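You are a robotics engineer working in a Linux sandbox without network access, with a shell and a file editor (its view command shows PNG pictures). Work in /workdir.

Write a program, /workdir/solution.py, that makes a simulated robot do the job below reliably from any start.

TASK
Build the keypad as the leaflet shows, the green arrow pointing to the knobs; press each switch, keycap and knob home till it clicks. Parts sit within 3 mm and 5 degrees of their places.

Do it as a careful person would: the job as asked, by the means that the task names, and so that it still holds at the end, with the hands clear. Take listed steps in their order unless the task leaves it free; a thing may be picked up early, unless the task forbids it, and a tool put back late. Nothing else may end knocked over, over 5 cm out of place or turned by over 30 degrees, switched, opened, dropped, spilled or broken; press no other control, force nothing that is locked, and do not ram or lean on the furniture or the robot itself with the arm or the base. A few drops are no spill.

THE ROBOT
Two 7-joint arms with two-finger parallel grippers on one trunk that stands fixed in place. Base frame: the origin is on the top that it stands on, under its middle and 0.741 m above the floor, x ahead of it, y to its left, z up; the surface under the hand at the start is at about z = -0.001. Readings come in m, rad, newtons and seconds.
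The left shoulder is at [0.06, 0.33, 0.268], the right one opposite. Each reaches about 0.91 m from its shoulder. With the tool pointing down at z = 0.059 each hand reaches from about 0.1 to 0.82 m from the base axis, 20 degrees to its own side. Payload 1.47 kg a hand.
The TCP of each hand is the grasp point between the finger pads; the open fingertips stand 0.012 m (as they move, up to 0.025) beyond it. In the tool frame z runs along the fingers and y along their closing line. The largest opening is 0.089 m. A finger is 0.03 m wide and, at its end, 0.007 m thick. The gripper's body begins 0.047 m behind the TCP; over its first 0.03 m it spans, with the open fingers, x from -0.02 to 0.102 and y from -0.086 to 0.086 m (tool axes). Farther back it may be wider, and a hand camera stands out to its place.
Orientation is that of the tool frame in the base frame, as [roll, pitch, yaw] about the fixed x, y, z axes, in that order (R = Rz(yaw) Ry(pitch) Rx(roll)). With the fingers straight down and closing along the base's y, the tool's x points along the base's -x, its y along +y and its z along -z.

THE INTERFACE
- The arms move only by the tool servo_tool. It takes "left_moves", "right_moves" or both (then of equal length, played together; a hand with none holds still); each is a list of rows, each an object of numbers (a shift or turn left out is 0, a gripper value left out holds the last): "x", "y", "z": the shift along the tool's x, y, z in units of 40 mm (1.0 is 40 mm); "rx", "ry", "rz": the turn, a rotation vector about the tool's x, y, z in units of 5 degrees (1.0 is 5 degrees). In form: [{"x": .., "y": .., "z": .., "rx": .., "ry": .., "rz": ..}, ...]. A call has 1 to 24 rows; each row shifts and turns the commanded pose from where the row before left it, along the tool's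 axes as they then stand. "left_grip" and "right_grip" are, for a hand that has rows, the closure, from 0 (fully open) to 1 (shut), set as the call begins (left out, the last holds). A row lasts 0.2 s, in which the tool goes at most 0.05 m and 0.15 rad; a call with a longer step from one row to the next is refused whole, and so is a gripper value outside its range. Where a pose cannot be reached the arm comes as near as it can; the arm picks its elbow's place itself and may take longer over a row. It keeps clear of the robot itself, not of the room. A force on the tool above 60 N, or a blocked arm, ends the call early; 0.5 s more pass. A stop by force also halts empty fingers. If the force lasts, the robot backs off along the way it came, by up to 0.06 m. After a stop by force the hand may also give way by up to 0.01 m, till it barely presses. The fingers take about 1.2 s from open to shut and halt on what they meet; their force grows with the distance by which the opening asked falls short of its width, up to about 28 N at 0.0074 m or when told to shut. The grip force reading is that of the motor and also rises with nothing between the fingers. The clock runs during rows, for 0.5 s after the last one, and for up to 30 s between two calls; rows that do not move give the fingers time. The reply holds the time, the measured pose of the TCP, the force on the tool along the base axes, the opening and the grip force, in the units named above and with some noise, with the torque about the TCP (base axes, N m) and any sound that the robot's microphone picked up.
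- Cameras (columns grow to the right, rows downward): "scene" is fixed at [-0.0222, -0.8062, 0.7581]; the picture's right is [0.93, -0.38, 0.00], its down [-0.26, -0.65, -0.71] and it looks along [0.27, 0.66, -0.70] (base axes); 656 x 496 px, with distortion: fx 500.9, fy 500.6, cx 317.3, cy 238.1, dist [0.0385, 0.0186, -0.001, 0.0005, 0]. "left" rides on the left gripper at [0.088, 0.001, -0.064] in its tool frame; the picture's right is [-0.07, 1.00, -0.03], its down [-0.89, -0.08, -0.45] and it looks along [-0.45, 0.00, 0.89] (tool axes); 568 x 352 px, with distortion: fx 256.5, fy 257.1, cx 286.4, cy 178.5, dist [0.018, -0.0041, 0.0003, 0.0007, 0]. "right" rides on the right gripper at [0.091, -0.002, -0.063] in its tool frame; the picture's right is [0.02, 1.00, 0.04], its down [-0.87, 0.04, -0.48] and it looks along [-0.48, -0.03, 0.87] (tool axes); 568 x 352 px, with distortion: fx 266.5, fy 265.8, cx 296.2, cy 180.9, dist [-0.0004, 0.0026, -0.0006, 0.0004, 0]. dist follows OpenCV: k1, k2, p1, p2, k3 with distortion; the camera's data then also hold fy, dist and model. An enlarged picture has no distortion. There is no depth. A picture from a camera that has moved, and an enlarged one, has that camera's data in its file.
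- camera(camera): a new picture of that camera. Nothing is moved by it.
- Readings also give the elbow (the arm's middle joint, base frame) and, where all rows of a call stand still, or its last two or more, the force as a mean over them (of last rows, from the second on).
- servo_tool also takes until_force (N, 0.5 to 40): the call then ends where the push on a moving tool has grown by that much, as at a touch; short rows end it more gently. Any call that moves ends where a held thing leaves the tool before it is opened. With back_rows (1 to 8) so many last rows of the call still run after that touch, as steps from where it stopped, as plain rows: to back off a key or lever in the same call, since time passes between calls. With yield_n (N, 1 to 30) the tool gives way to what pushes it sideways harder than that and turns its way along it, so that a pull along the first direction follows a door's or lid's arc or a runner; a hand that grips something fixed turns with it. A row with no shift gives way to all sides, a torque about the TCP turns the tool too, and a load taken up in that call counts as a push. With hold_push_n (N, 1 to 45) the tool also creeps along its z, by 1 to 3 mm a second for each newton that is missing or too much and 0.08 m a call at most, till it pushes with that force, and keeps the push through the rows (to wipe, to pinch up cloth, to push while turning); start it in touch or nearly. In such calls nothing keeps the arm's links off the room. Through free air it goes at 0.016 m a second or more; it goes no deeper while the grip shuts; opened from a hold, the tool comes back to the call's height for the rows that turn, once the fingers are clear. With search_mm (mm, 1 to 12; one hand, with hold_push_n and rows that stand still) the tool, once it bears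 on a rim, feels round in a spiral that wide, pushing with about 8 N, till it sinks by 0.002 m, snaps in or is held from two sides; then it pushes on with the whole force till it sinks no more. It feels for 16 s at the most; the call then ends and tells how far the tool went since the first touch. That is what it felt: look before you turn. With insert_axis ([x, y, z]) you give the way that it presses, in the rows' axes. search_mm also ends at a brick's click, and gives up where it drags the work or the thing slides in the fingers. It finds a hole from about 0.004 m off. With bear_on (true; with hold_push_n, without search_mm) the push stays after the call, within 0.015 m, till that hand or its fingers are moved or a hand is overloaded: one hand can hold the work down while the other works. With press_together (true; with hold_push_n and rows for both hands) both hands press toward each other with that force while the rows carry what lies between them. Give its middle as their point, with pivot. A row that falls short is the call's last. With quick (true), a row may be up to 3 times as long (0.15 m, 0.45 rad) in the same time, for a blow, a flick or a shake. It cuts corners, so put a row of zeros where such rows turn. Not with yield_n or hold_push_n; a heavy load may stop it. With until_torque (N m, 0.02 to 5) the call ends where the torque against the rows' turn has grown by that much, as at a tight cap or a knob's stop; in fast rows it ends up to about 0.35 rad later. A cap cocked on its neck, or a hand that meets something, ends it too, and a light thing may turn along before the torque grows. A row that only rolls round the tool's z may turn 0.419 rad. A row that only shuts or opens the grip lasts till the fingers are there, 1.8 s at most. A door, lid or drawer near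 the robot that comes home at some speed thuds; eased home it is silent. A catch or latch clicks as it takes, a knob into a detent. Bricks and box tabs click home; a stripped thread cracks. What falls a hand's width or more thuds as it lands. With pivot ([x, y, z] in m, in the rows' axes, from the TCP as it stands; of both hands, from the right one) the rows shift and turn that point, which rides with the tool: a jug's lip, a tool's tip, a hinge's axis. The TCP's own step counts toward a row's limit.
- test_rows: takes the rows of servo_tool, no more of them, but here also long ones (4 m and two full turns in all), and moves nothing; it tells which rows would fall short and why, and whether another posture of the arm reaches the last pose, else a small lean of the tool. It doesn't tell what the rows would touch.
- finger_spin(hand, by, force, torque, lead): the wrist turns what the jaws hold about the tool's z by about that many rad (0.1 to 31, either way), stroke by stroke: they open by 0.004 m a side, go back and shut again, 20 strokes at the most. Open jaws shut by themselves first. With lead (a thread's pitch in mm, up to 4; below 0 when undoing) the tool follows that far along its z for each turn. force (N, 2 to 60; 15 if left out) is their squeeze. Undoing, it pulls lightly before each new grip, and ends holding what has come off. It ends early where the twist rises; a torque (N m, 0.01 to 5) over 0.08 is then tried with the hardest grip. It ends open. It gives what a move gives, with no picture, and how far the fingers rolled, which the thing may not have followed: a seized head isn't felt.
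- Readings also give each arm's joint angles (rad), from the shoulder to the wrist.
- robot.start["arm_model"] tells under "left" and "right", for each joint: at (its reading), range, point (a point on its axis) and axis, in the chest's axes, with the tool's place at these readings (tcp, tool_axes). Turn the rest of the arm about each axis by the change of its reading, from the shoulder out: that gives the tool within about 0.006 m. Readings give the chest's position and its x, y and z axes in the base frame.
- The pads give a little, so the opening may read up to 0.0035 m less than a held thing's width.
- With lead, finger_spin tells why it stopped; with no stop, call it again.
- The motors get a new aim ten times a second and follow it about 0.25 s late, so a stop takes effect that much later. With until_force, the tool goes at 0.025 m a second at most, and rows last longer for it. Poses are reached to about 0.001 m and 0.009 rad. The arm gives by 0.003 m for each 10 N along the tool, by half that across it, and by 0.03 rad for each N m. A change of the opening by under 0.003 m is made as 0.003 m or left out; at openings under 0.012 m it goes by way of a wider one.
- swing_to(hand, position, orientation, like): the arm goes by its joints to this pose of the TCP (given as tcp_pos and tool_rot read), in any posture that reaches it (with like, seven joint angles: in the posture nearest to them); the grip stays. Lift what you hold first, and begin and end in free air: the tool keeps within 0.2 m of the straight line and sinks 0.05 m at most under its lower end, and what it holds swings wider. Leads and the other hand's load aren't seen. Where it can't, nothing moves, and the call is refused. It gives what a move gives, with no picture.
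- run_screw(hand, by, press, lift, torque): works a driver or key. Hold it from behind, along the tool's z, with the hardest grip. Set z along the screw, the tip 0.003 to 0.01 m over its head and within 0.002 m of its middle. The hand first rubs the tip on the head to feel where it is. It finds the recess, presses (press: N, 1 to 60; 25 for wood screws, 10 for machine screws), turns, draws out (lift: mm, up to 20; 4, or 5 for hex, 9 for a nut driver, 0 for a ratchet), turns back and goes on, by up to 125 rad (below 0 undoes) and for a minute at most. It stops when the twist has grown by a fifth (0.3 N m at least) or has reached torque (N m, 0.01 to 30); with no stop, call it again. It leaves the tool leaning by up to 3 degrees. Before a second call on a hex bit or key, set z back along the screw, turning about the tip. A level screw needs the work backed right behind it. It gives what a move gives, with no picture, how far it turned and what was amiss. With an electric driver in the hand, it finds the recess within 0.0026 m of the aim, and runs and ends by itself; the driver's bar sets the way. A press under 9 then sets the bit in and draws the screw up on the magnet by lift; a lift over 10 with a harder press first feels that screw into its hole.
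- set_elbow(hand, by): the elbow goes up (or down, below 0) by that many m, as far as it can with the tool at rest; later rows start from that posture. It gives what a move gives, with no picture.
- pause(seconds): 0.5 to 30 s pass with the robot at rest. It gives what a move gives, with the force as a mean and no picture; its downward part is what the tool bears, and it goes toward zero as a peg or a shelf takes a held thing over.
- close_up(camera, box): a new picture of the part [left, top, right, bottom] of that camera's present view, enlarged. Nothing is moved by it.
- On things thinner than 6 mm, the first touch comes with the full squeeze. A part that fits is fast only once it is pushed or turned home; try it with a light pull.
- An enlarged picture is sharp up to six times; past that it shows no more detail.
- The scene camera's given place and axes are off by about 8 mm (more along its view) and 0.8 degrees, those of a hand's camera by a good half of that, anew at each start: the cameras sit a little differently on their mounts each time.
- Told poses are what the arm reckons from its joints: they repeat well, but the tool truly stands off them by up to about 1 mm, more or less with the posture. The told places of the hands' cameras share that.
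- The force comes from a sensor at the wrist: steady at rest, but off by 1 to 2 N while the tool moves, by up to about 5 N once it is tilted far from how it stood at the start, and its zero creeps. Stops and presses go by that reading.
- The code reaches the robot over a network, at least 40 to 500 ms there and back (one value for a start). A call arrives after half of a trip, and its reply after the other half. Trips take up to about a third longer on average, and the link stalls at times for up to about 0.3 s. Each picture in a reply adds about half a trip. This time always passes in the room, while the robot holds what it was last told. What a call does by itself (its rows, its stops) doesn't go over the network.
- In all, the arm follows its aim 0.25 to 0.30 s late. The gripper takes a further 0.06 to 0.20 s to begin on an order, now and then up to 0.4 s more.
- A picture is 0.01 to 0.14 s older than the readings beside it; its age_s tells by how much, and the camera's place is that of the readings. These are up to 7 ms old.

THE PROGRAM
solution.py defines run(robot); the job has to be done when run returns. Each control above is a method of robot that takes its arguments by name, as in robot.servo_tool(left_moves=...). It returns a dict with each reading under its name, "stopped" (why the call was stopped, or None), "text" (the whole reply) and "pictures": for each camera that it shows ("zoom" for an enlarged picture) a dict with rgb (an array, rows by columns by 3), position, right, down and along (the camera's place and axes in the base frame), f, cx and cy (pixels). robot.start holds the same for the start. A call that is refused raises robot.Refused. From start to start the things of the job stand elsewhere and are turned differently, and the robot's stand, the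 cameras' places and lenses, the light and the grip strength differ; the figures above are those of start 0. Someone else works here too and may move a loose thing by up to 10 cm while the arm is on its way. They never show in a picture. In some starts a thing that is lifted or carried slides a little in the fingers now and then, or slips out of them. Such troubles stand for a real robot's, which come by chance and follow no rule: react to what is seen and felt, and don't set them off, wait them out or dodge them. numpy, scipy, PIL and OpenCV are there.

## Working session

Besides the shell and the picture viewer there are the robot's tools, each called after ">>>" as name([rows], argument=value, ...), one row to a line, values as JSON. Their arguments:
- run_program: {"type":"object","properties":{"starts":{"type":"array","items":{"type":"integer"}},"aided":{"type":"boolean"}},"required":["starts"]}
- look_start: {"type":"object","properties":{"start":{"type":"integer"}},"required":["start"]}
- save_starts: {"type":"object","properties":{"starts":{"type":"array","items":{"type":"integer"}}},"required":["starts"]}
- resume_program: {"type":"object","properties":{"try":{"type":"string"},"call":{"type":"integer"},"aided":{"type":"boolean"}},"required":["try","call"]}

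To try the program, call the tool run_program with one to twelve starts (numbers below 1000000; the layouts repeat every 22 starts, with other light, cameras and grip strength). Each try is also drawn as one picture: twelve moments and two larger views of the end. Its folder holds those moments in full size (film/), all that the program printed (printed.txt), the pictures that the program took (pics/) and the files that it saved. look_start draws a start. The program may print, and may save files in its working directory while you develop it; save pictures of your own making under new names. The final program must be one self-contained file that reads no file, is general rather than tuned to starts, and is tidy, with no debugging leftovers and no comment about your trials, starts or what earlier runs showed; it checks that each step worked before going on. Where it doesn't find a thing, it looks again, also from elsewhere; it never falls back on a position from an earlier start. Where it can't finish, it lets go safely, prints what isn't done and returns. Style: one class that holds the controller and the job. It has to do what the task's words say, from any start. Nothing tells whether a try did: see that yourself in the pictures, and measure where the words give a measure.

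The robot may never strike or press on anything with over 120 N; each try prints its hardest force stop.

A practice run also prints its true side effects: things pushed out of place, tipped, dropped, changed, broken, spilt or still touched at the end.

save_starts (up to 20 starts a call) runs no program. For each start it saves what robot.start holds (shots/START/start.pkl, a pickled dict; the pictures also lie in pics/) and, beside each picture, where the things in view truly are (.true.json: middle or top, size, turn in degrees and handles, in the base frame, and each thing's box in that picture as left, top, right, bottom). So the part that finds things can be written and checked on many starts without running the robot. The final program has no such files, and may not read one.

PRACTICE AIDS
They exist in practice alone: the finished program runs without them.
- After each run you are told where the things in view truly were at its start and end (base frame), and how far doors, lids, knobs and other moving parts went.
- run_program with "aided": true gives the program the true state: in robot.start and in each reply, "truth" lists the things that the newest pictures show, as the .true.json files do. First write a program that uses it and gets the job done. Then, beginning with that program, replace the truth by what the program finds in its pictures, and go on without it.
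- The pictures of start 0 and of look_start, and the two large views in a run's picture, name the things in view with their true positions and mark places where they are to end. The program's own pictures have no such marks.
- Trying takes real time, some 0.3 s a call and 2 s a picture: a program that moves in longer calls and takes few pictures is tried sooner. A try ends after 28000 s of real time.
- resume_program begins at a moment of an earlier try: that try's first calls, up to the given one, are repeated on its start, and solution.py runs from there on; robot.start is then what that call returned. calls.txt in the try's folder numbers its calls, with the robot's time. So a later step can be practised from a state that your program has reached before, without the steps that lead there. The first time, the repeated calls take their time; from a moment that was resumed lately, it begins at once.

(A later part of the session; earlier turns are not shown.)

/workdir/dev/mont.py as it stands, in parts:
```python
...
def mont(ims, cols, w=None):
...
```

```bash
cd /workdir; d=$(ls -d runs/* | tail -1); cut -c1-330 $d/log.txt | sed 's/the force on the tool changed by as much[a-z ]*/STOP/; s/  */ /g; s/, /,/g'
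```

```text
===== sw [ 248.3 -124.3 0. ]
down [ 401.6 -217.8 25. ] e [0.6 0.2 0. ] F [0.2,0.0,-0.1] gap 0.0299 0.0
grip [ 400.8 -218.5 24.8] e [-0.2 -0.5 -0.2] F [0.1,-0.1,-0.7] gap 0.0127 24.9
lift [ 401.2 -218.9 85.4] e [ 0.2 -0.9 0.4] F [0.2,-0.2,-0.1] gap 0.0127 25.6
over [ 248.6 -124.3 52.2] e [ 0.3 -0. -0.3] F [0.3,0.2,0.2] gap 0.0127 24.7
push3 [ 248.5 -124.1 43.5] e [0.2 0.2 7. ] ): the force on the tool changed by as mu F [0.6,0.1,0.6] gap 0.0127 24.9
push5 [ 248.7 -124.6 42.2] e [ 0.4 -0.3 14.7] : the force on the tool changed by as muc F [0.5,-0.6,-2.1] gap 0.0127 24.6 heard: snap
push8 [ 249.2 -124.1 42.2] e [ 0.9 0.2 16. ] : the force on the tool changed by as muc F [1.6,0.6,-0.9] gap 0.0127 24.7
push10 [ 248.9 -124.4 42.2] e [ 0.6 -0.1 16. ] : the force on the tool changed by as muc F [0.7,0.2,1.0] gap 0.0127 24.8
step [ 248.9 -124.4 42.2] e [ 0.6 -0.1 2. ] F [0.4,-1.1,6.5] gap 0.0127 24.4
step [ 249.2 -124.1 42.1] e [0.9 0.2 3.9] F [-1.5,-3.3,12.5] gap 0.0127 24.8
step [ 249.7 -122.7 41.9] e [1.4 1.6 5.7] F [-2.8,-5.0,19.9] gap 0.0127 24.8
step [ 249.9 -122.5 41.9] e [1.6 1.8 7.7] F [-4.9,-5.1,26.5] gap 0.0127 24.6
ease [ 249.8 -122.7 41.9] e [1.5 1.6 1.7] F [0.7,2.1,4.8] gap 0.0127 25.3
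open [ 249.8 -122.8 41.8] e [1.5 1.5 1.6] F [0.2,0.6,0.2] gap 0.0276 0.1
touch [ 248.7 -124.3 49.7] e [ 0.4 -0. 4.7] ): the force on the tool changed by as mu F [0.5,-0.1,0.3] gap 0.0 20.9
step [ 248.7 -124.2 49.4] e [0.4 0.1 1.7] F [-0.9,-2.0,6.5] gap 0.0 21.0
step [ 249. -123.7 49.1] e [0.7 0.6 3.4] F [-1.3,-2.9,12.4] gap 0.0 20.5
step [ 249.5 -122.9 49. ] e [1.2 1.4 5.3] F [-2.7,-3.8,18.7] gap 0.0 19.3
step [ 249.8 -122.6 48.9] e [1.5 1.7 7.2] F [-4.8,-4.0,24.7] gap 0.0 19.3
step [ 250.8 -121.7 48.9] e [2.5 2.6 9.2] F [-5.1,-5.3,30.5] gap 0.0 18.3
step [ 251.5 -120.4 49.1] e [ 3.2 3.9 11.4] F [-5.6,-6.2,36.4] gap 0.0 18.2
step [ 251.6 -120.4 49. ] e [ 3.3 3.9 13.3] F [-8.3,-6.2,42.4] gap 0.0 19.0
[{'name': 'key switch','centre': [0.251,-0.121,0.017],'size': [0.015,0.015,0.016],'yaw': 93.0,'tilt': 0,'foot_top_z': [0.009,0.025]}]
===== sw [ 224.7 -124.6 0. ]
down [ 392.4 -104.9 20.4] e [ 0.4 0.1 -0.1] F [0.2,0.5,0.1] gap 0.0299 0.1
grip [ 392.5 -105. 20.3] e [ 0.5 0. -0.2] F [0.3,0.3,0.3] gap 0.0148 25.2
lift [ 392.1 -105.3 84.9] e [ 0.1 -0.3 -0.1] F [0.5,0.0,0.0] gap 0.0148 25.0
over [ 224.5 -125.1 47.6] e [-0.2 -0.5 -0.4] F [0.6,0.6,-0.2] gap 0.0148 25.2
push3 [ 224.9 -124.7 42.9] e [ 0.2 -0.1 10.9] : the force on the tool changed by as muc F [0.4,0.1,0.2] gap 0.0148 24.9
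push5 [ 225.1 -124.4 42.9] e [ 0.4 0.2 16. ] : the force on the tool changed by as muc F [0.2,0.2,0.5] gap 0.0148 24.8
push8 [ 225. -124.3 42.9] e [ 0.3 0.3 16. ] : the force on the tool changed by as muc F [0.6,0.0,0.5] gap 0.0148 25.2
push10 [ 225. -124.4 42.9] e [ 0.3 0.2 16. ] : the force on the tool changed by as muc F [0.1,-0.4,1.9] gap 0.0148 24.8
step [ 224.9 -124.4 42.8] e [0.2 0.2 1.9] F [0.8,-1.2,6.3] gap 0.0148 25.0
step [ 225.3 -123.5 42.9] e [0.6 1.1 4. ] F [-1.8,-0.6,12.4] gap 0.0148 24.7
step [ 225.6 -123.4 42.9] e [0.9 1.2 6. ] F [-3.3,-2.4,19.1] gap 0.0148 25.4
step [ 225.7 -123.2 42.8] e [1. 1.4 7.9] F [-3.4,-4.0,24.8] gap 0.0148 25.1
ease [ 225.5 -123.9 42.8] e [0.8 0.7 1.9] F [1.2,1.8,4.4] gap 0.0148 24.8
open [ 225.3 -124. 42.7] e [0.6 0.6 1.8] F [0.6,0.1,-0.2] gap 0.0281 0.0
touch [ 225.3 -124.5 50.6] e [0.6 0.1 5.6] ): the force on the tool changed by as mu F [0.5,0.1,1.3] gap 0.0 20.3
step [ 225.4 -124.2 50.2] e [0.7 0.4 1.6] F [-0.1,-0.6,5.8] gap 0.0 20.5
step [ 224.9 -124.3 49.3] e [0.2 0.3 2.7] F [-0.1,-1.9,9.1] gap 0.0 20.7 heard: snap
step [ 225. -123.9 49.2] e [0.3 0.7 4.6] F [-1.5,-3.8,16.1] gap 0.0 19.8
step [ 225.8 -123.1 49.2] e [1.1 1.5 6.6] F [-3.9,-3.4,21.4] gap 0.0 18.6
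step [ 226. -122.7 49.1] e [1.3 1.9 8.5] F [-5.0,-4.5,27.7] gap 0.0 18.8
step [ 226.7 -121.8 48.8] e [ 2. 2.8 10.2] F [-5.3,-6.9,34.2] gap 0.0 19.0
step [ 227.4 -120.9 48.7] e [ 2.7 3.7 12.1] F [-5.0,-6.4,38.7] gap 0.0 18.8
[{'name': 'key switch','centre': [0.228,-0.121,0.017],'size': [0.015,0.015,0.016],'yaw': 94.0,'tilt': 0,'foot_top_z': [0.009,0.025]}]
===== cap [ 248.3 -124.3 0. ]
down [ 294.4 -193.4 20.1] e [ 0.4 -0.4 -0.4] F [0.5,0.0,-0.3] gap 0.0299 0.0
grip [ 294.3 -193.4 20.1] e [ 0.3 -0.4 -0.4] F [0.5,0.2,-0.7] gap 0.0172 24.8
lift [ 294.2 -193.9 84.7] e [ 0.2 -0.9 -0.3] F [0.5,0.1,0.3] gap 0.0172 25.0
over [ 248.5 -124.7 57.1] e [ 0.2 -0.4 -0.9] F [0.5,0.2,0.2] gap 0.0172 24.9
push3 [ 248.5 -124.4 51.5] e [ 0.2 -0.1 9.5] : the force on the tool changed by as muc F [0.2,0.0,0.4] gap 0.0172 24.7
push5 [ 248.5 -124.3 51.5] e [ 0.2 -0. 16. ] : the force on the tool changed by as muc F [0.2,0.1,0.2] gap 0.0172 24.5
push8 [ 248.5 -124.2 51.5] e [ 0.2 0.1 16. ] : the force on the tool changed by as muc F [0.2,0.0,1.2] gap 0.0172 24.8
push10 [ 248.2 -124.3 51.6] e [-0.1 -0. 16.1] : the force on the tool changed by as muc F [-0.3,-0.1,0.7] gap 0.0172 25.0
step [ 248. -124. 51.2] e [-0.3 0.3 1.6] F [-1.9,-1.6,6.2] gap 0.0172 25.3
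step [ 248.5 -123.9 51.2] e [0.2 0.4 3.6] F [-3.1,-1.9,12.2] gap 0.0172 24.8
step [ 249.6 -122.4 51.4] e [1.3 1.9 5.8] F [-1.9,-3.2,17.4] gap 0.0172 24.9
step [ 250.1 -122.2 51.3] e [1.8 2.1 7.7] F [-3.8,-3.3,23.0] gap 0.0172 24.7
ease [ 250. -122.9 51.3] e [1.7 1.4 1.7] F [1.7,1.9,3.8] gap 0.0172 24.7
open [ 250. -123. 51.3] e [1.7 1.3 1.7] F [0.4,0.1,-0.3] gap 0.0283 0.1
touch [ 248.4 -124.7 61.7] e [ 0.1 -0.4 16.7] ): the force on the tool changed by as mu F [0.5,0.1,0.2] gap 0.0 19.9
step [ 248.7 -124.3 59.6] e [ 0.4 -0. -0.1] F [0.2,0.4,-0.4] gap 0.0 20.2
step [ 248.7 -124.1 59.4] e [0.4 0.2 1.7] F [0.3,0.0,4.6] gap 0.0 18.8
step [ 248.6 -123.7 59.1] e [0.3 0.6 3.4] F [-1.0,-1.8,10.8] gap 0.0 19.0
step [ 248.9 -123.3 59.3] e [0.6 1. 5.6] F [-2.8,-3.3,17.3] gap 0.0 18.3
step [ 249.3 -123.2 59.2] e [1. 1.1 7.5] F [-4.2,-2.9,22.7] gap 0.0 19.1
step [ 250.8 -121.9 59. ] e [2.5 2.4 9.3] F [-3.4,-2.2,26.9] gap 0.0 18.8
step [ 250.9 -121.8 58.9] e [ 2.6 2.5 11.2] F [-4.6,-4.9,33.6] gap 0.0 18.9
[{'name': 'yellow keycap','centre': [0.245,-0.124,0.026],'size': [0.017,0.017,0.013],'yaw': -178.0,'tilt': 46,'foot_top_z': [0.015,0.037]}]
===== cap [ 224.7 -124.6 0. ]
down [ 339.9 -197.4 18. ] e [-0.1 -0.4 -0.5] F [0.4,0.1,0.1] gap 0.0299 0.0
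grip [ 339.8 -197.4 18. ] e [-0.2 -0.4 -0.5] F [0.2,0.0,0.0] gap 0.0172 24.4
lift [ 339.2 -197.7 83.8] e [-0.8 -0.7 -1.2] F [0.6,0.1,-0.1] gap 0.0172 24.8
over [ 224.7 -125.7 54.6] e [ 0. -1.1 -1.4] F [0.5,0.5,-0.3] gap 0.0172 24.9
push3 [ 224.7 -125.3 50.9] e [ 0. -0.7 10.9] : the force on the tool changed by as muc F [0.4,0.2,-0.1] gap 0.0172 25.0
push5 [ 224.7 -125.3 50.9] e [ 0. -0.7 16. ] : the force on the tool changed by as muc F [0.3,0.3,0.3] gap 0.0172 24.5
push8 [ 224.8 -125.2 50.9] e [ 0.1 -0.6 16. ] : the force on the tool changed by as muc F [0.4,0.1,0.6] gap 0.0172 25.0
push10 [ 224.7 -125.2 50.9] e [ 0. -0.6 16. ] : the force on the tool changed by as muc F [0.7,-0.1,-0.1] gap 0.0172 25.0
step [ 224.7 -125.2 50.9] e [ 0. -0.6 2. ] F [-1.2,-2.4,6.9] gap 0.0172 24.6
step [ 225. -124.8 50.9] e [ 0.3 -0.2 4. ] F [-1.0,-3.2,12.1] gap 0.0172 24.4
step [ 225.8 -122.8 50.8] e [1.1 1.8 5.9] F [-1.4,-2.1,16.0] gap 0.0172 24.7
step [ 225.8 -122.8 50.5] e [1.1 1.8 7.6] F [-3.2,-4.2,22.5] gap 0.0172 25.6
ease [ 225.4 -123.8 50.5] e [0.7 0.8 1.6] F [1.6,1.7,3.8] gap 0.0172 24.8
open [ 225.2 -123.8 50.4] e [0.5 0.8 1.5] F [0.4,0.2,-0.1] gap 0.0276 0.2
touch [ 224.2 -125.2 50.9] e [-0.5 -0.6 5.9] ): the force on the tool changed by as mu F [0.7,-0.3,0.2] gap 0.0 20.5
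step [ 224.1 -124.9 49.9] e [-0.6 -0.3 1. ] F [0.3,-0.4,1.9] gap 0.0 20.7
step [ 224.7 -124.9 48.8] e [ 0. -0.3 1.9] F [-1.1,-0.4,4.3] gap 0.0 20.1
step [ 224. -124.9 46.7] e [-0.7 -0.3 1.8] F [-1.4,-0.6,3.7] gap 0.0 20.1
step [ 224.1 -125. 45.5] e [-0.6 -0.4 2.6] F [-2.0,-3.2,9.9] gap 0.0 20.5
step [ 224.8 -124.2 45.2] e [0.1 0.4 4.3] F [-2.2,-3.2,12.6] gap 0.0 20.3
step [ 225.8 -123.3 45.2] e [1.1 1.3 6.3] F [-3.4,-2.9,18.0] gap 0.0 19.9
step [ 226.3 -122.9 44.9] e [1.6 1.7 8. ] F [-4.2,-4.2,24.2] gap 0.0 20.0
[]
===== knob [283.5 -78.7 0. ]
down [336. 35.2 20.8] e [-1. -0.8 -0.7] F [0.7,0.6,0.0] gap 0.0299 0.1
grip [336.1 35.2 21. ] e [-0.9 -0.8 -0.5] F [0.7,0.5,0.0] gap 0.0208 25.4
lift [335.7 35.1 84.4] e [-1.3 -0.9 -0.6] F [0.8,0.7,-0.4] gap 0.0208 25.7
over [282.4 -79.8 60.2] e [-1.1 -1.1 -0.8] F [0.9,0.4,0.2] gap 0.0208 24.7
push3 [282.8 -79.5 52.2] e [-0.7 -0.8 7.2] ): the force on the tool changed by as mu F [0.8,0.4,-0.2] gap 0.0208 24.9
push5 [282.8 -79.5 52.2] e [-0.7 -0.8 16. ] : the force on the tool changed by as muc F [1.1,0.3,0.0] gap 0.0208 25.1
push8 [282.9 -79.1 52.2] e [-0.6 -0.4 16. ] : the force on the tool changed by as muc F [0.8,0.3,0.5] gap 0.0208 25.5
push10 [283.1 -79.3 52.4] e [-0.4 -0.6 16.2] : the force on the tool changed by as muc F [0.9,0.5,0.8] gap 0.0208 25.0
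step [283.1 -79.2 52.3] e [-0.4 -0.5 1.9] F [-0.2,-1.9,6.3] gap 0.0208 24.8
step [283.2 -78.9 52.2] e [-0.3 -0.2 3.8] F [-1.4,-1.8,11.5] gap 0.0208 25.3
step [283.5 -78.6 52. ] e [0. 0.1 5.6] F [-2.0,-3.5,16.6] gap 0.0208 24.7
step [284. -77.3 52.1] e [0.5 1.4 7.7] F [-2.2,-4.8,21.9] gap 0.0208 24.8
ease [284.1 -77.5 52.3] e [0.6 1.2 1.9] F [1.3,2.2,4.3] gap 0.0208 24.7
open [284. -77.6 52.3] e [0.5 1.1 1.9] F [0.8,0.6,0.1] gap 0.0281 0.1
touch [283.5 -79. 55.3] e [ 0. -0.3 10.3] ): the force on the tool changed by as mu F [1.1,0.5,-0.2] gap 0.0 20.2
step [283.1 -78.8 55.2] e [-0.4 -0.1 1.9] F [0.8,-0.2,5.3] gap 0.0 19.1
step [283.4 -78.9 55.2] e [-0.1 -0.2 3.9] F [-0.1,-0.1,10.6] gap 0.0 19.2
step [283.8 -77.9 55.3] e [0.3 0.8 6. ] F [-0.2,-0.9,16.0] gap 0.0 18.8
step [284.3 -77.2 55.1] e [0.8 1.5 7.8] F [0.0,-2.4,21.4] gap 0.0 19.1
step [284.5 -76.4 55.1] e [1. 2.3 9.8] F [-1.0,-2.2,26.1] gap 0.0 19.1
step [284.5 -76.4 55.1] e [ 1. 2.3 11.8] F [-2.2,-4.8,32.9] gap 0.0 18.4
step [284.5 -76.4 55.1] e [ 1. 2.3 13.8] F [-3.6,-7.0,38.7] gap 0.0 18.9
[{'name': 'brass knob','centre': [0.286,-0.076,0.023],'size': [0.021,0.021,0.016],'yaw': -141.0,'tilt': 0,'foot_top_z': [0.015,0.031]}]
```

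```bash
cd /workdir; cat > /tmp/a.py <<'E'
import pickle, numpy as np, cv2, sys
sys.path.insert(0,'dev'); from mont import mont
P=pickle.load(open('runs/006_start5/pics.pkl','rb'))
Z=[p for p in P if p['box']]
ims=[]
for i in [0,2,3,4, 8,9,11,14, 15,16,26,27]:
    im=np.clip(Z[i]['rgb'][...,::-1]*1.4,0,255).astype('u1').copy(); cv2.putText(im,f"{i} {Z[i]['tag']}",(5,20),0,.7,(0,255,255),2); ims.append(im)
cv2.imwrite('view/a.png',mont(ims,4,480))
E
python3 /tmp/a.py
```

```text
(no output)
```

View /workdir/view/a.png

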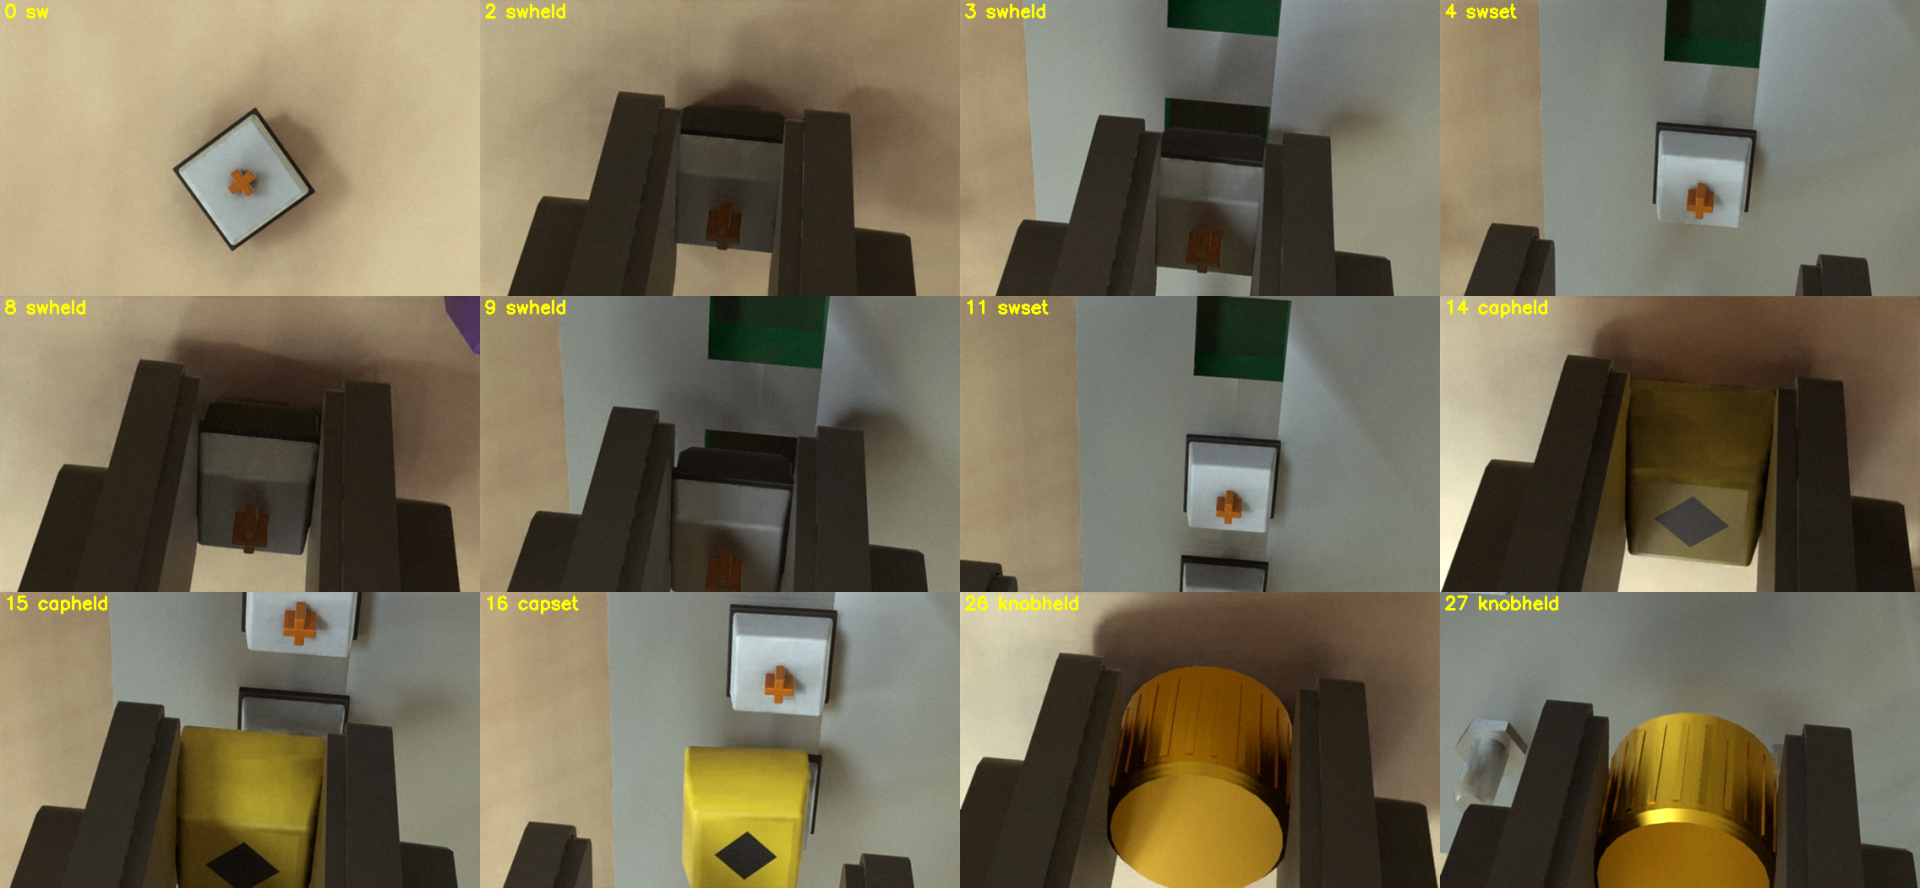

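```bash
cd /workdir
cat > /tmp/a.py <<'E'
import pickle, numpy as np, cv2, sys, json
sys.path.insert(0,'dev'); from mont import mont
from scipy.optimize import linear_sum_assignment
np.set_printoptions(suppress=True,linewidth=200,precision=3)
KEYS=np.array([(-49,23),(-23,23),(3,23),(-62,-23),(-36,-23),(-10,-23),(16,-23)],float)
def quads(rgb):
    g=cv2.GaussianBlur(cv2.cvtColor(rgb,cv2.COLOR_RGB2GRAY),(0,0),0.7)
    for t in 40*1.12**np.arange(15):
        m=cv2.morphologyEx((g<t).astype('u1'),cv2.MORPH_OPEN,np.ones((5,5),'u1'))
        for c in cv2.findContours(m,cv2.RETR_LIST,cv2.CHAIN_APPROX_NONE)[0]:
            a=-cv2.contourArea(c,True)
            if a<350: continue
            h=cv2.convexHull(c)
            if a<0.85*cv2.contourArea(h) or len(h)<4: continue
            q=cv2.approxPolyN(h.astype('f4'),4).reshape(-1,2)
            if a>0.82*cv2.contourArea(q): yield q
ims=[]
for i in list(range(24))+[44,45]:
    s=pickle.load(open(f'shots/{i}/start.pkl','rb'))
    for c,p in s['pictures'].items():
        best=(0,)
        for q in quads(p['rgb']):
            for k in range(4):
                H=cv2.getPerspectiveTransform(np.roll(q,k,0),np.float32([[0,0],[164,0],[164,100],[0,100]])-.5)
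                w=cv2.warpPerspective(p['rgb'],H,(164,100)).astype('f4')+1; w/=np.median(w[40:60].reshape(-1,3),0)
                sat=(w.max(2)-w.min(2))
                kn=min((w[y-4:y+4,133:141,0]-w[y-4:y+4,133:141,2]).mean() for y in(27,73))
                ks=sorted(sat[int(50-y)-7:int(50-y)+7,int(82+x)-7:int(82+x)+7].mean() for x,y in KEYS)
                sc=min(kn,ks[2]*2)
                if sc>best[0]: best=(sc,w)
        if best[0]>0.25:
            im=np.clip(best[1][...,::-1]*120,0,255).astype('u1').copy(); cv2.putText(im,f'{i}{c[0]} {best[0]:.2f}',(2,54),0,.4,(0,255,255)); ims.append(im)
av=np.mean(ims,0); o=av[...,2]-av[...,0]; o=np.clip(o-20,0,None)
print(len(ims),[(o[a:b,115:]*(np.arange(115,164)+.5-82)).sum()/o[a:b,115:].sum() for a,b in((0,50),(50,100))])
cv2.imwrite('view/a.png',mont(ims,10))
E
python3 /tmp/a.py
```

```text
61 [np.float64(56.667531498953934), np.float64(56.799885576642275)]
```

View /workdir/view/a.png

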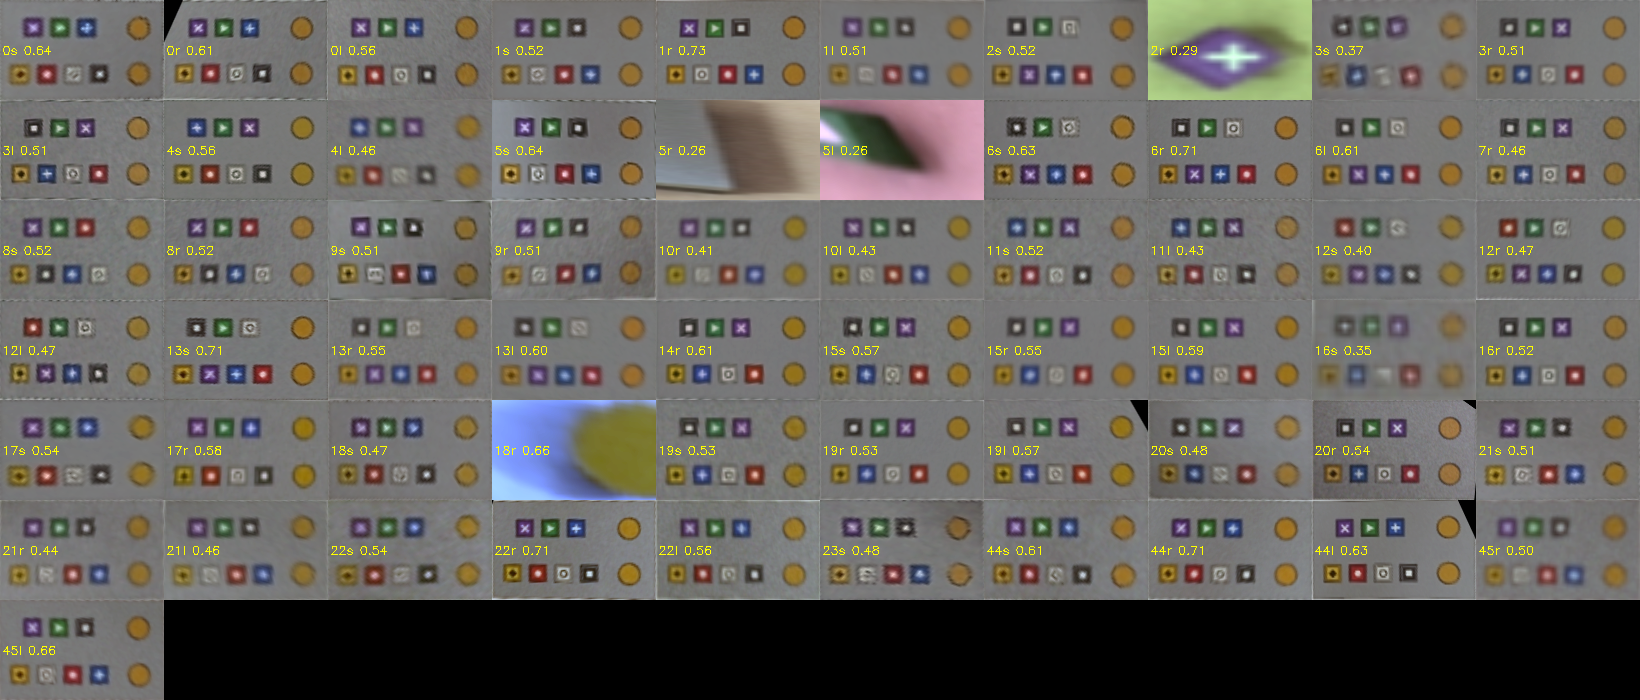

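```bash
cd /workdir; mkdir -p src; cat > src/a_head.py <<'E'
"""Builds the keypad: seven switches, then two rows of keycaps as the leaflet shows, then two knobs.

Lengths are in metres in the base frame. The shapes of the parts are given at nominal size and are
multiplied by the scale that is measured on the case.
"""
import itertools
from types import SimpleNamespace as Item

import cv2
import numpy as np
from scipy.optimize import least_squares, linear_sum_assignment
from scipy.spatial.transform import Rotation

MM = 0.001
UP = np.array([0.0, 0.0, 1.0])
HANDS = ("left", "right")
SQUARE = np.array([(-1.0, -1.0), (1.0, -1.0), (1.0, 1.0), (-1.0, 1.0)])

# The case, in its own frame: origin in the middle of the plate, x toward the knobs.
# The sockets are listed in the order in which the leaflet caps them.
CASE_HALF = np.array([82, 50]) * MM
CASE_HEIGHT = 25 * MM
SOCKETS = np.array([(-49, 23), (-23, 23), (3, 23), (-62, -23), (-36, -23), (-10, -23), (16, -23)]) * MM
SOCKET_HALF = 7.1 * MM
SHAFTS = np.array([(56, 23), (56, -23)]) * MM
COLOURS = ("red", "yellow", "green", "blue", "purple", "white", "black")


# ---------------------------------------------------------------- geometry and cameras

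def turn(axis, angle):
    return Rotation.from_euler(axis, angle).as_matrix()


def wrap(angle, period=2 * np.pi):
    return (angle + period / 2) % period - period / 2


def norm(vectors):
    return np.linalg.norm(vectors, axis=-1)


def unit(vectors):
    return vectors / np.maximum(norm(vectors), 1e-12)[..., None]


def lifted(points, z):
    """Points of a plane at the height z."""
    points = np.asarray(points, float)[..., :2]
    return np.concatenate([points, np.full(points.shape[:-1] + (1,), z)], -1)


def make_view(picture, camera):
    """A picture with its camera's data; pixel centres lie on whole numbers."""
    axes = Rotation.from_matrix([picture["right"], picture["down"], picture["along"]]).as_matrix()
    return Item(rgb=np.ascontiguousarray(picture["rgb"]), camera=camera, axes=axes,
                position=np.array(picture["position"], float),
                focal=np.array([picture["f"], picture.get("fy", picture["f"])], float),
                centre=np.array([picture["cx"], picture["cy"]], float) - 0.5,
                dist=np.array(picture.get("dist", np.zeros(5)), float))


def remounted(view, mount):
    """The view with its camera shifted by mount[:3] and turned by mount[3:], in its own axes."""
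    return Item(**{**vars(view), "position": view.position + mount[:3] @ view.axes,
                   "axes": Rotation.from_rotvec(mount[3:]).as_matrix().T @ view.axes})


def distort(view, flat):
    k1, k2, p1, p2 = view.dist[:4]
    x, y = flat[..., 0], flat[..., 1]
    r2 = np.minimum(x * x + y * y, 3.0)
    gain = 1 + k1 * r2 + k2 * r2 * r2
    return np.stack([x * gain + 2 * p1 * x * y + p2 * (r2 + 2 * x * x),
                     y * gain + p1 * (r2 + 2 * y * y) + 2 * p2 * x * y], -1)


def project(view, points):
    local = (np.asarray(points) - view.position) @ view.axes.T
    return view.centre + view.focal * distort(view, local[..., :2] / np.maximum(local[..., 2:], 1e-3))


def rays(view, pixels):
    seen = (np.asarray(pixels, float) - view.centre) / view.focal
    flat = seen
    for _ in range(6):
        flat = flat + seen - distort(view, flat)
    return unit(lifted(flat, 1.0) @ view.axes)


def on_level(view, pixels, z):
    """Where the rays through these pixels meet the level plane at z."""
    ray = rays(view, pixels)
    return view.position + ray * ((z - view.position[2]) / np.minimum(ray[..., 2:], -1e-3))


def in_picture(view, pixels, margin=0.0):
    size = np.array(view.rgb.shape[1::-1])
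    return ((pixels >= margin) & (pixels <= size - 1 - margin)).all(-1)


def sample(image, pixels):
    """Bilinear samples of an image at an (n, m, 2) array of pixels."""
    return cv2.remap(image, np.ascontiguousarray(pixels, np.float32), None, cv2.INTER_LINEAR,
                     borderMode=cv2.BORDER_REPLICATE)


def dark_quads(grey, levels, min_area, opening):
    """Four-sided dark patches, corners clockwise in the picture, each listed once."""
    found = []
    for level in levels:
        mask = cv2.morphologyEx((grey < level).astype(np.uint8), cv2.MORPH_OPEN,
                                np.ones((opening, opening), np.uint8))
        for contour in cv2.findContours(mask, cv2.RETR_LIST, cv2.CHAIN_APPROX_NONE)[0]:
            area = -cv2.contourArea(contour, True)
            if area < min_area:
                continue
            hull = cv2.convexHull(contour).astype(np.float32)
            if len(hull) < 4 or area < 0.85 * cv2.contourArea(hull):
                continue
            quad = cv2.approxPolyN(hull, 4).reshape(-1, 2)
            if len(quad) != 4 or area < 0.82 * cv2.contourArea(quad):
                continue
            if all(norm(quad[:, None] - other).min(1).max() > 1.5 for other in found):
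                found.append(quad)
    return found
E
cat > src/b_leaflet.py <<'E'


# ---------------------------------------------------------------- the leaflet

# Printed colours of the keys and knobs, relative to the grey of the printed case.
PRINTED = {"red": (1.25, 0.45, 0.45), "yellow": (1.3, 0.95, 0.3), "green": (0.45, 0.85, 0.5),
           "blue": (0.4, 0.6, 1.2), "purple": (0.8, 0.45, 1.1), "white": (1.3, 1.3, 1.3),
           "black": (0.45, 0.45, 0.45), "knob": (1.35, 0.95, 0.3)}
PANEL_HALF = np.array([0.068, 0.0415])
PANEL_HEIGHT = 0.05
LEAFLET_LEAN = np.radians(60)


def read_panel(rgb, quad):
    """Reads a quad as the leaflet's plan of the keypad: (misfit, the colour of each socket)."""
    plan = np.float32(SQUARE * CASE_HALF * (1, -1))
    to_picture = cv2.getPerspectiveTransform(plan, np.float32(quad))

    def colour(centres, offsets):
        pixels = cv2.perspectiveTransform(np.float32(centres[:, None] + offsets), to_picture)
        return np.median(sample(rgb, pixels).astype(float) + 1, axis=1)

    ring = np.vstack([SQUARE * 4.5, (SQUARE + np.roll(SQUARE, 1, 0)) * 2.7]) * MM
    bare = colour(np.array([(x, y) for x in (-65, -30, 0, 35, 70) for y in (-42, 0, 42)]) * MM, SQUARE * MM)
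    grey = np.median(bare, axis=0)
    cost = norm(colour(SOCKETS, ring)[:, None] / grey - np.array([PRINTED[name] for name in COLOURS]))
    sockets, names = linear_sum_assignment(cost)
    misfit = (cost[sockets, names].mean() + 0.5 * norm(colour(SHAFTS, ring) / grey - PRINTED["knob"]).mean()
              + norm(bare / grey - 1).mean())
    return misfit, [COLOURS[k] for k in names]


def find_panel(view):
    """The best match for the leaflet's plan in a view, or None."""
    grey = cv2.GaussianBlur(cv2.cvtColor(view.rgb, cv2.COLOR_RGB2GRAY), (0, 0), 0.7)
    best = None
    for quad in dark_quads(grey, 30 * 1.1 ** np.arange(21), 300, 5):
        for k in range(4):
            corners = np.roll(quad, k, 0)
            misfit, colours = read_panel(view.rgb, corners)
            if misfit < (best.misfit if best else 0.7):
                best = Item(view=view, corners=corners, misfit=misfit, colours=colours)
    return best


def locate_panel(panels):
    """The middle of the plan and the yaw of the leaflet's right-hand direction."""
    def misses(x):
        axes = turn("z", x[3]) @ turn("x", x[4])
        corners = x[:3] + lifted(SQUARE * PANEL_HALF * (1, -1) * x[5], 0) @ axes.T
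        terms = [(x[2] - PANEL_HEIGHT) / 0.005, (x[4] - LEAFLET_LEAN) / 0.01, (x[5] - 1) / 0.025]
        for panel in panels:
            off = project(panel.view, corners) - panel.corners
            terms += [*(off - off.mean(0)).ravel(), *off.mean(0) / (0.02 * panel.view.focal)]
        return np.array(terms)

    middle = on_level(panels[0].view, panels[0].corners.mean(0), PANEL_HEIGHT)
    foot = on_level(panels[0].view, panels[0].corners[[3, 2]], 0.015)
    yaw = np.arctan2(*(foot[1] - foot[0])[1::-1])
    x = least_squares(misses, [*middle, yaw, LEAFLET_LEAN, 1.0], x_scale=0.01).x
    return x[:3], x[3]
E
cat > dev/lib.py <<'E'
import glob, sys, pickle, json, os, time
sys.path.insert(0,'/workdir/dev'); from mont import mont
for _f in sorted(glob.glob('/workdir/src/*.py')): exec(compile(open(_f).read(),_f,'exec'))
np.set_printoptions(suppress=True,linewidth=200,precision=3)
def shot(i): return pickle.load(open(f'/workdir/shots/{i}/start.pkl','rb'))
def truth(i):
    out=[]
    for f in glob.glob(f'/workdir/shots/{i%22}/pics/*.true.json')+glob.glob(f'/workdir/shots/{i%22}/extra*.json'):
        for t in json.load(open(f))['things']:
            if not any(t['centre']==o['centre'] for o in out): out.append(t)
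    return out
E
cat > /tmp/a.py <<'E'
exec(open('dev/lib.py').read())
D=[]
for i in list(range(24))+[44,45]:
    s=shot(i); t0=time.time()
    ps=[p for p in (find_panel(make_view(p,c)) for c,p in s['pictures'].items()) if p]
    T=truth(i); cs=[t for t in T if 'case' in t['name']][0]
    c,y=locate_panel(ps)
    print(i,len(T),[(p.view.camera[0],round(float(p.misfit),2),''.join(c[0] if c!='black' else 'k' for c in p.colours)) for p in ps],c,round(np.degrees(y)),[(t['centre'],t['size'],t['yaw']) for t in T if 'leaf' in t['name']])
    if len(ps)>1:
        X=[]
        for k in range(4):
            A=0;b=0
            for p in ps:
                r=rays(p.view,p.corners[k]); M=np.eye(3)-np.outer(r,r); A=A+M; b=b+M@p.view.position
            X.append(np.linalg.solve(A,b))
        X=np.array(X); u=(X[0]+X[1]-X[2]-X[3])/2
        D.append([norm(X[1]+X[2]-X[0]-X[3])/2,norm(u),np.degrees(np.arcsin(u[2]/norm(u))),X[:,2].mean()-cs['foot_top_z'][0],cs['size'][0]/.164])
D=np.array(D); print(np.median(D,0),D.std(0),np.corrcoef(D[:,0],D[:,4])[0,1])
p=json.load(open('runs/004_start5/pics/001_zoom.json')); p['rgb']=cv2.imread('runs/004_start5/pics/001_zoom.png')[...,::-1]
q=find_panel(make_view(p,'scene')); H=cv2.getPerspectiveTransform(np.float32(q.corners),np.float32(SQUARE*(1,-1)*np.median(D,0)[0]/2*(1,100/164)))
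print(q.misfit,cv2.perspectiveTransform(np.float32([[[67,349],[612,270],[641,5]]]),H))
E
python3 /tmp/a.py
```

```text
0 16 [('s', 0.39, 'pgbyrwk'), ('r', 0.42, 'pgbyrwk'), ('l', 0.3, 'pgbyrwk')] [ 0.511 -0.189  0.06 ] -93 []
1 16 [('s', 0.36, 'pgkywrb'), ('r', 0.21, 'pgkywrb'), ('l', 0.41, 'pgkywrb')] [ 0.597 -0.075  0.048] -86 []
2 16 [('s', 0.33, 'kgwypbr')] [0.56  0.04  0.048] -71 []
3 16 [('s', 0.56, 'kgpybwr'), ('r', 0.35, 'kgpybwr'), ('l', 0.37, 'kgpybwr')] [ 0.522 -0.003  0.058] -95 []
4 16 [('s', 0.29, 'bgpyrwk'), ('l', 0.38, 'bgpyrwk')] [ 0.618 -0.207  0.054] -71 []
5 16 [('s', 0.46, 'pgkywrb')] [ 0.625 -0.103  0.053] -47 []
6 16 [('s', 0.28, 'kgwypbr'), ('r', 0.22, 'kgwypbr'), ('l', 0.23, 'kgwypbr')] [0.486 0.008 0.062] -82 []
7 16 [('r', 0.35, 'kgpybwr')] [ 0.479 -0.173  0.056] -77 []
8 16 [('s', 0.32, 'pgrykbw'), ('r', 0.34, 'pgrykbw')] [0.48  0.003 0.066] -98 []
9 16 [('s', 0.5, 'pgkywrb'), ('r', 0.53, 'pgkywrb')] [ 0.441 -0.194  0.051] -96 []
10 16 [('r', 0.39, 'pgkywrb'), ('l', 0.34, 'pgkywrb')] [ 0.488 -0.134  0.058] -97 []
11 16 [('s', 0.39, 'bgpyrwk'), ('l', 0.42, 'bgpyrwk')] [ 0.573 -0.111  0.052] -78 []
12 16 [('s', 0.46, 'rgwypbk'), ('r', 0.36, 'rgwypbk'), ('l', 0.38, 'rgwypbk')] [ 0.465 -0.102  0.05 ] -108 []
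13 16 [('s', 0.2, 'kgwypbr'), ('r', 0.27, 'kgwypbr'), ('l', 0.37, 'kgwypbr')] [ 0.537 -0.328  0.058] -86 []
14 16 [('r', 0.23, 'kgpybwr')] [ 0.507 -0.24   0.051] -94 []
15 16 [('s', 0.26, 'kgpybwr'), ('r', 0.26, 'kgpybwr'), ('l', 0.22, 'kgpybwr')] [ 0.446 -0.112  0.054] -85 []
16 16 [('s', 0.6, 'kgpybwr'), ('r', 0.39, 'kgpybwr')] [ 0.497 -0.179  0.055] -94 []
17 16 [('s', 0.38, 'pgbyrwk'), ('r', 0.31, 'pgbyrwk')] [ 0.525 -0.232  0.049] -94 []
18 16 [('s', 0.44, 'pgbyrwk'), ('r', 0.29, 'pgbyrwk')] [0.485 0.038 0.049] -101 [([0.574, 0.147, 0.123], [0.416, 0.191, 0.263], -101.0)]
19 16 [('s', 0.28, 'kgpybwr'), ('r', 0.29, 'kgpybwr'), ('l', 0.25, 'kgpybwr')] [ 0.522 -0.253  0.052] -94 []
20 16 [('s', 0.57, 'kgpybwr'), ('r', 0.47, 'kgpybwr')] [ 0.429 -0.21   0.052] -165 []
21 16 [('s', 0.36, 'pgkywrb'), ('r', 0.44, 'pgkywrb'), ('l', 0.45, 'pgkywrb')] [ 0.616 -0.17   0.052] -71 []
22 16 [('s', 0.46, 'pgbyrwk'), ('r', 0.33, 'pgbyrwk'), ('l', 0.37, 'pgbyrwk')] [ 0.505 -0.184  0.06 ] -93 []
23 16 [('s', 0.48, 'pgkywrb')] [ 0.602 -0.081  0.049] -85 []
44 16 [('s', 0.37, 'pgbyrwk'), ('r', 0.32, 'pgbyrwk'), ('l', 0.31, 'pgbyrwk')] [ 0.502 -0.19   0.065] -93 []
45 16 [('r', 0.43, 'pgkywrb'), ('l', 0.34, 'pgkywrb')] [ 0.594 -0.068  0.05 ] -85 []
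[ 0.14   0.085 60.152  0.062  0.957] [0.006 0.005 7.66  0.014 0.018] -0.3200152163221432
0.3816940130817183 [[[-0.325 -0.062]
  [ 0.085 -0.058]
  [ 0.087  0.171]]]
```

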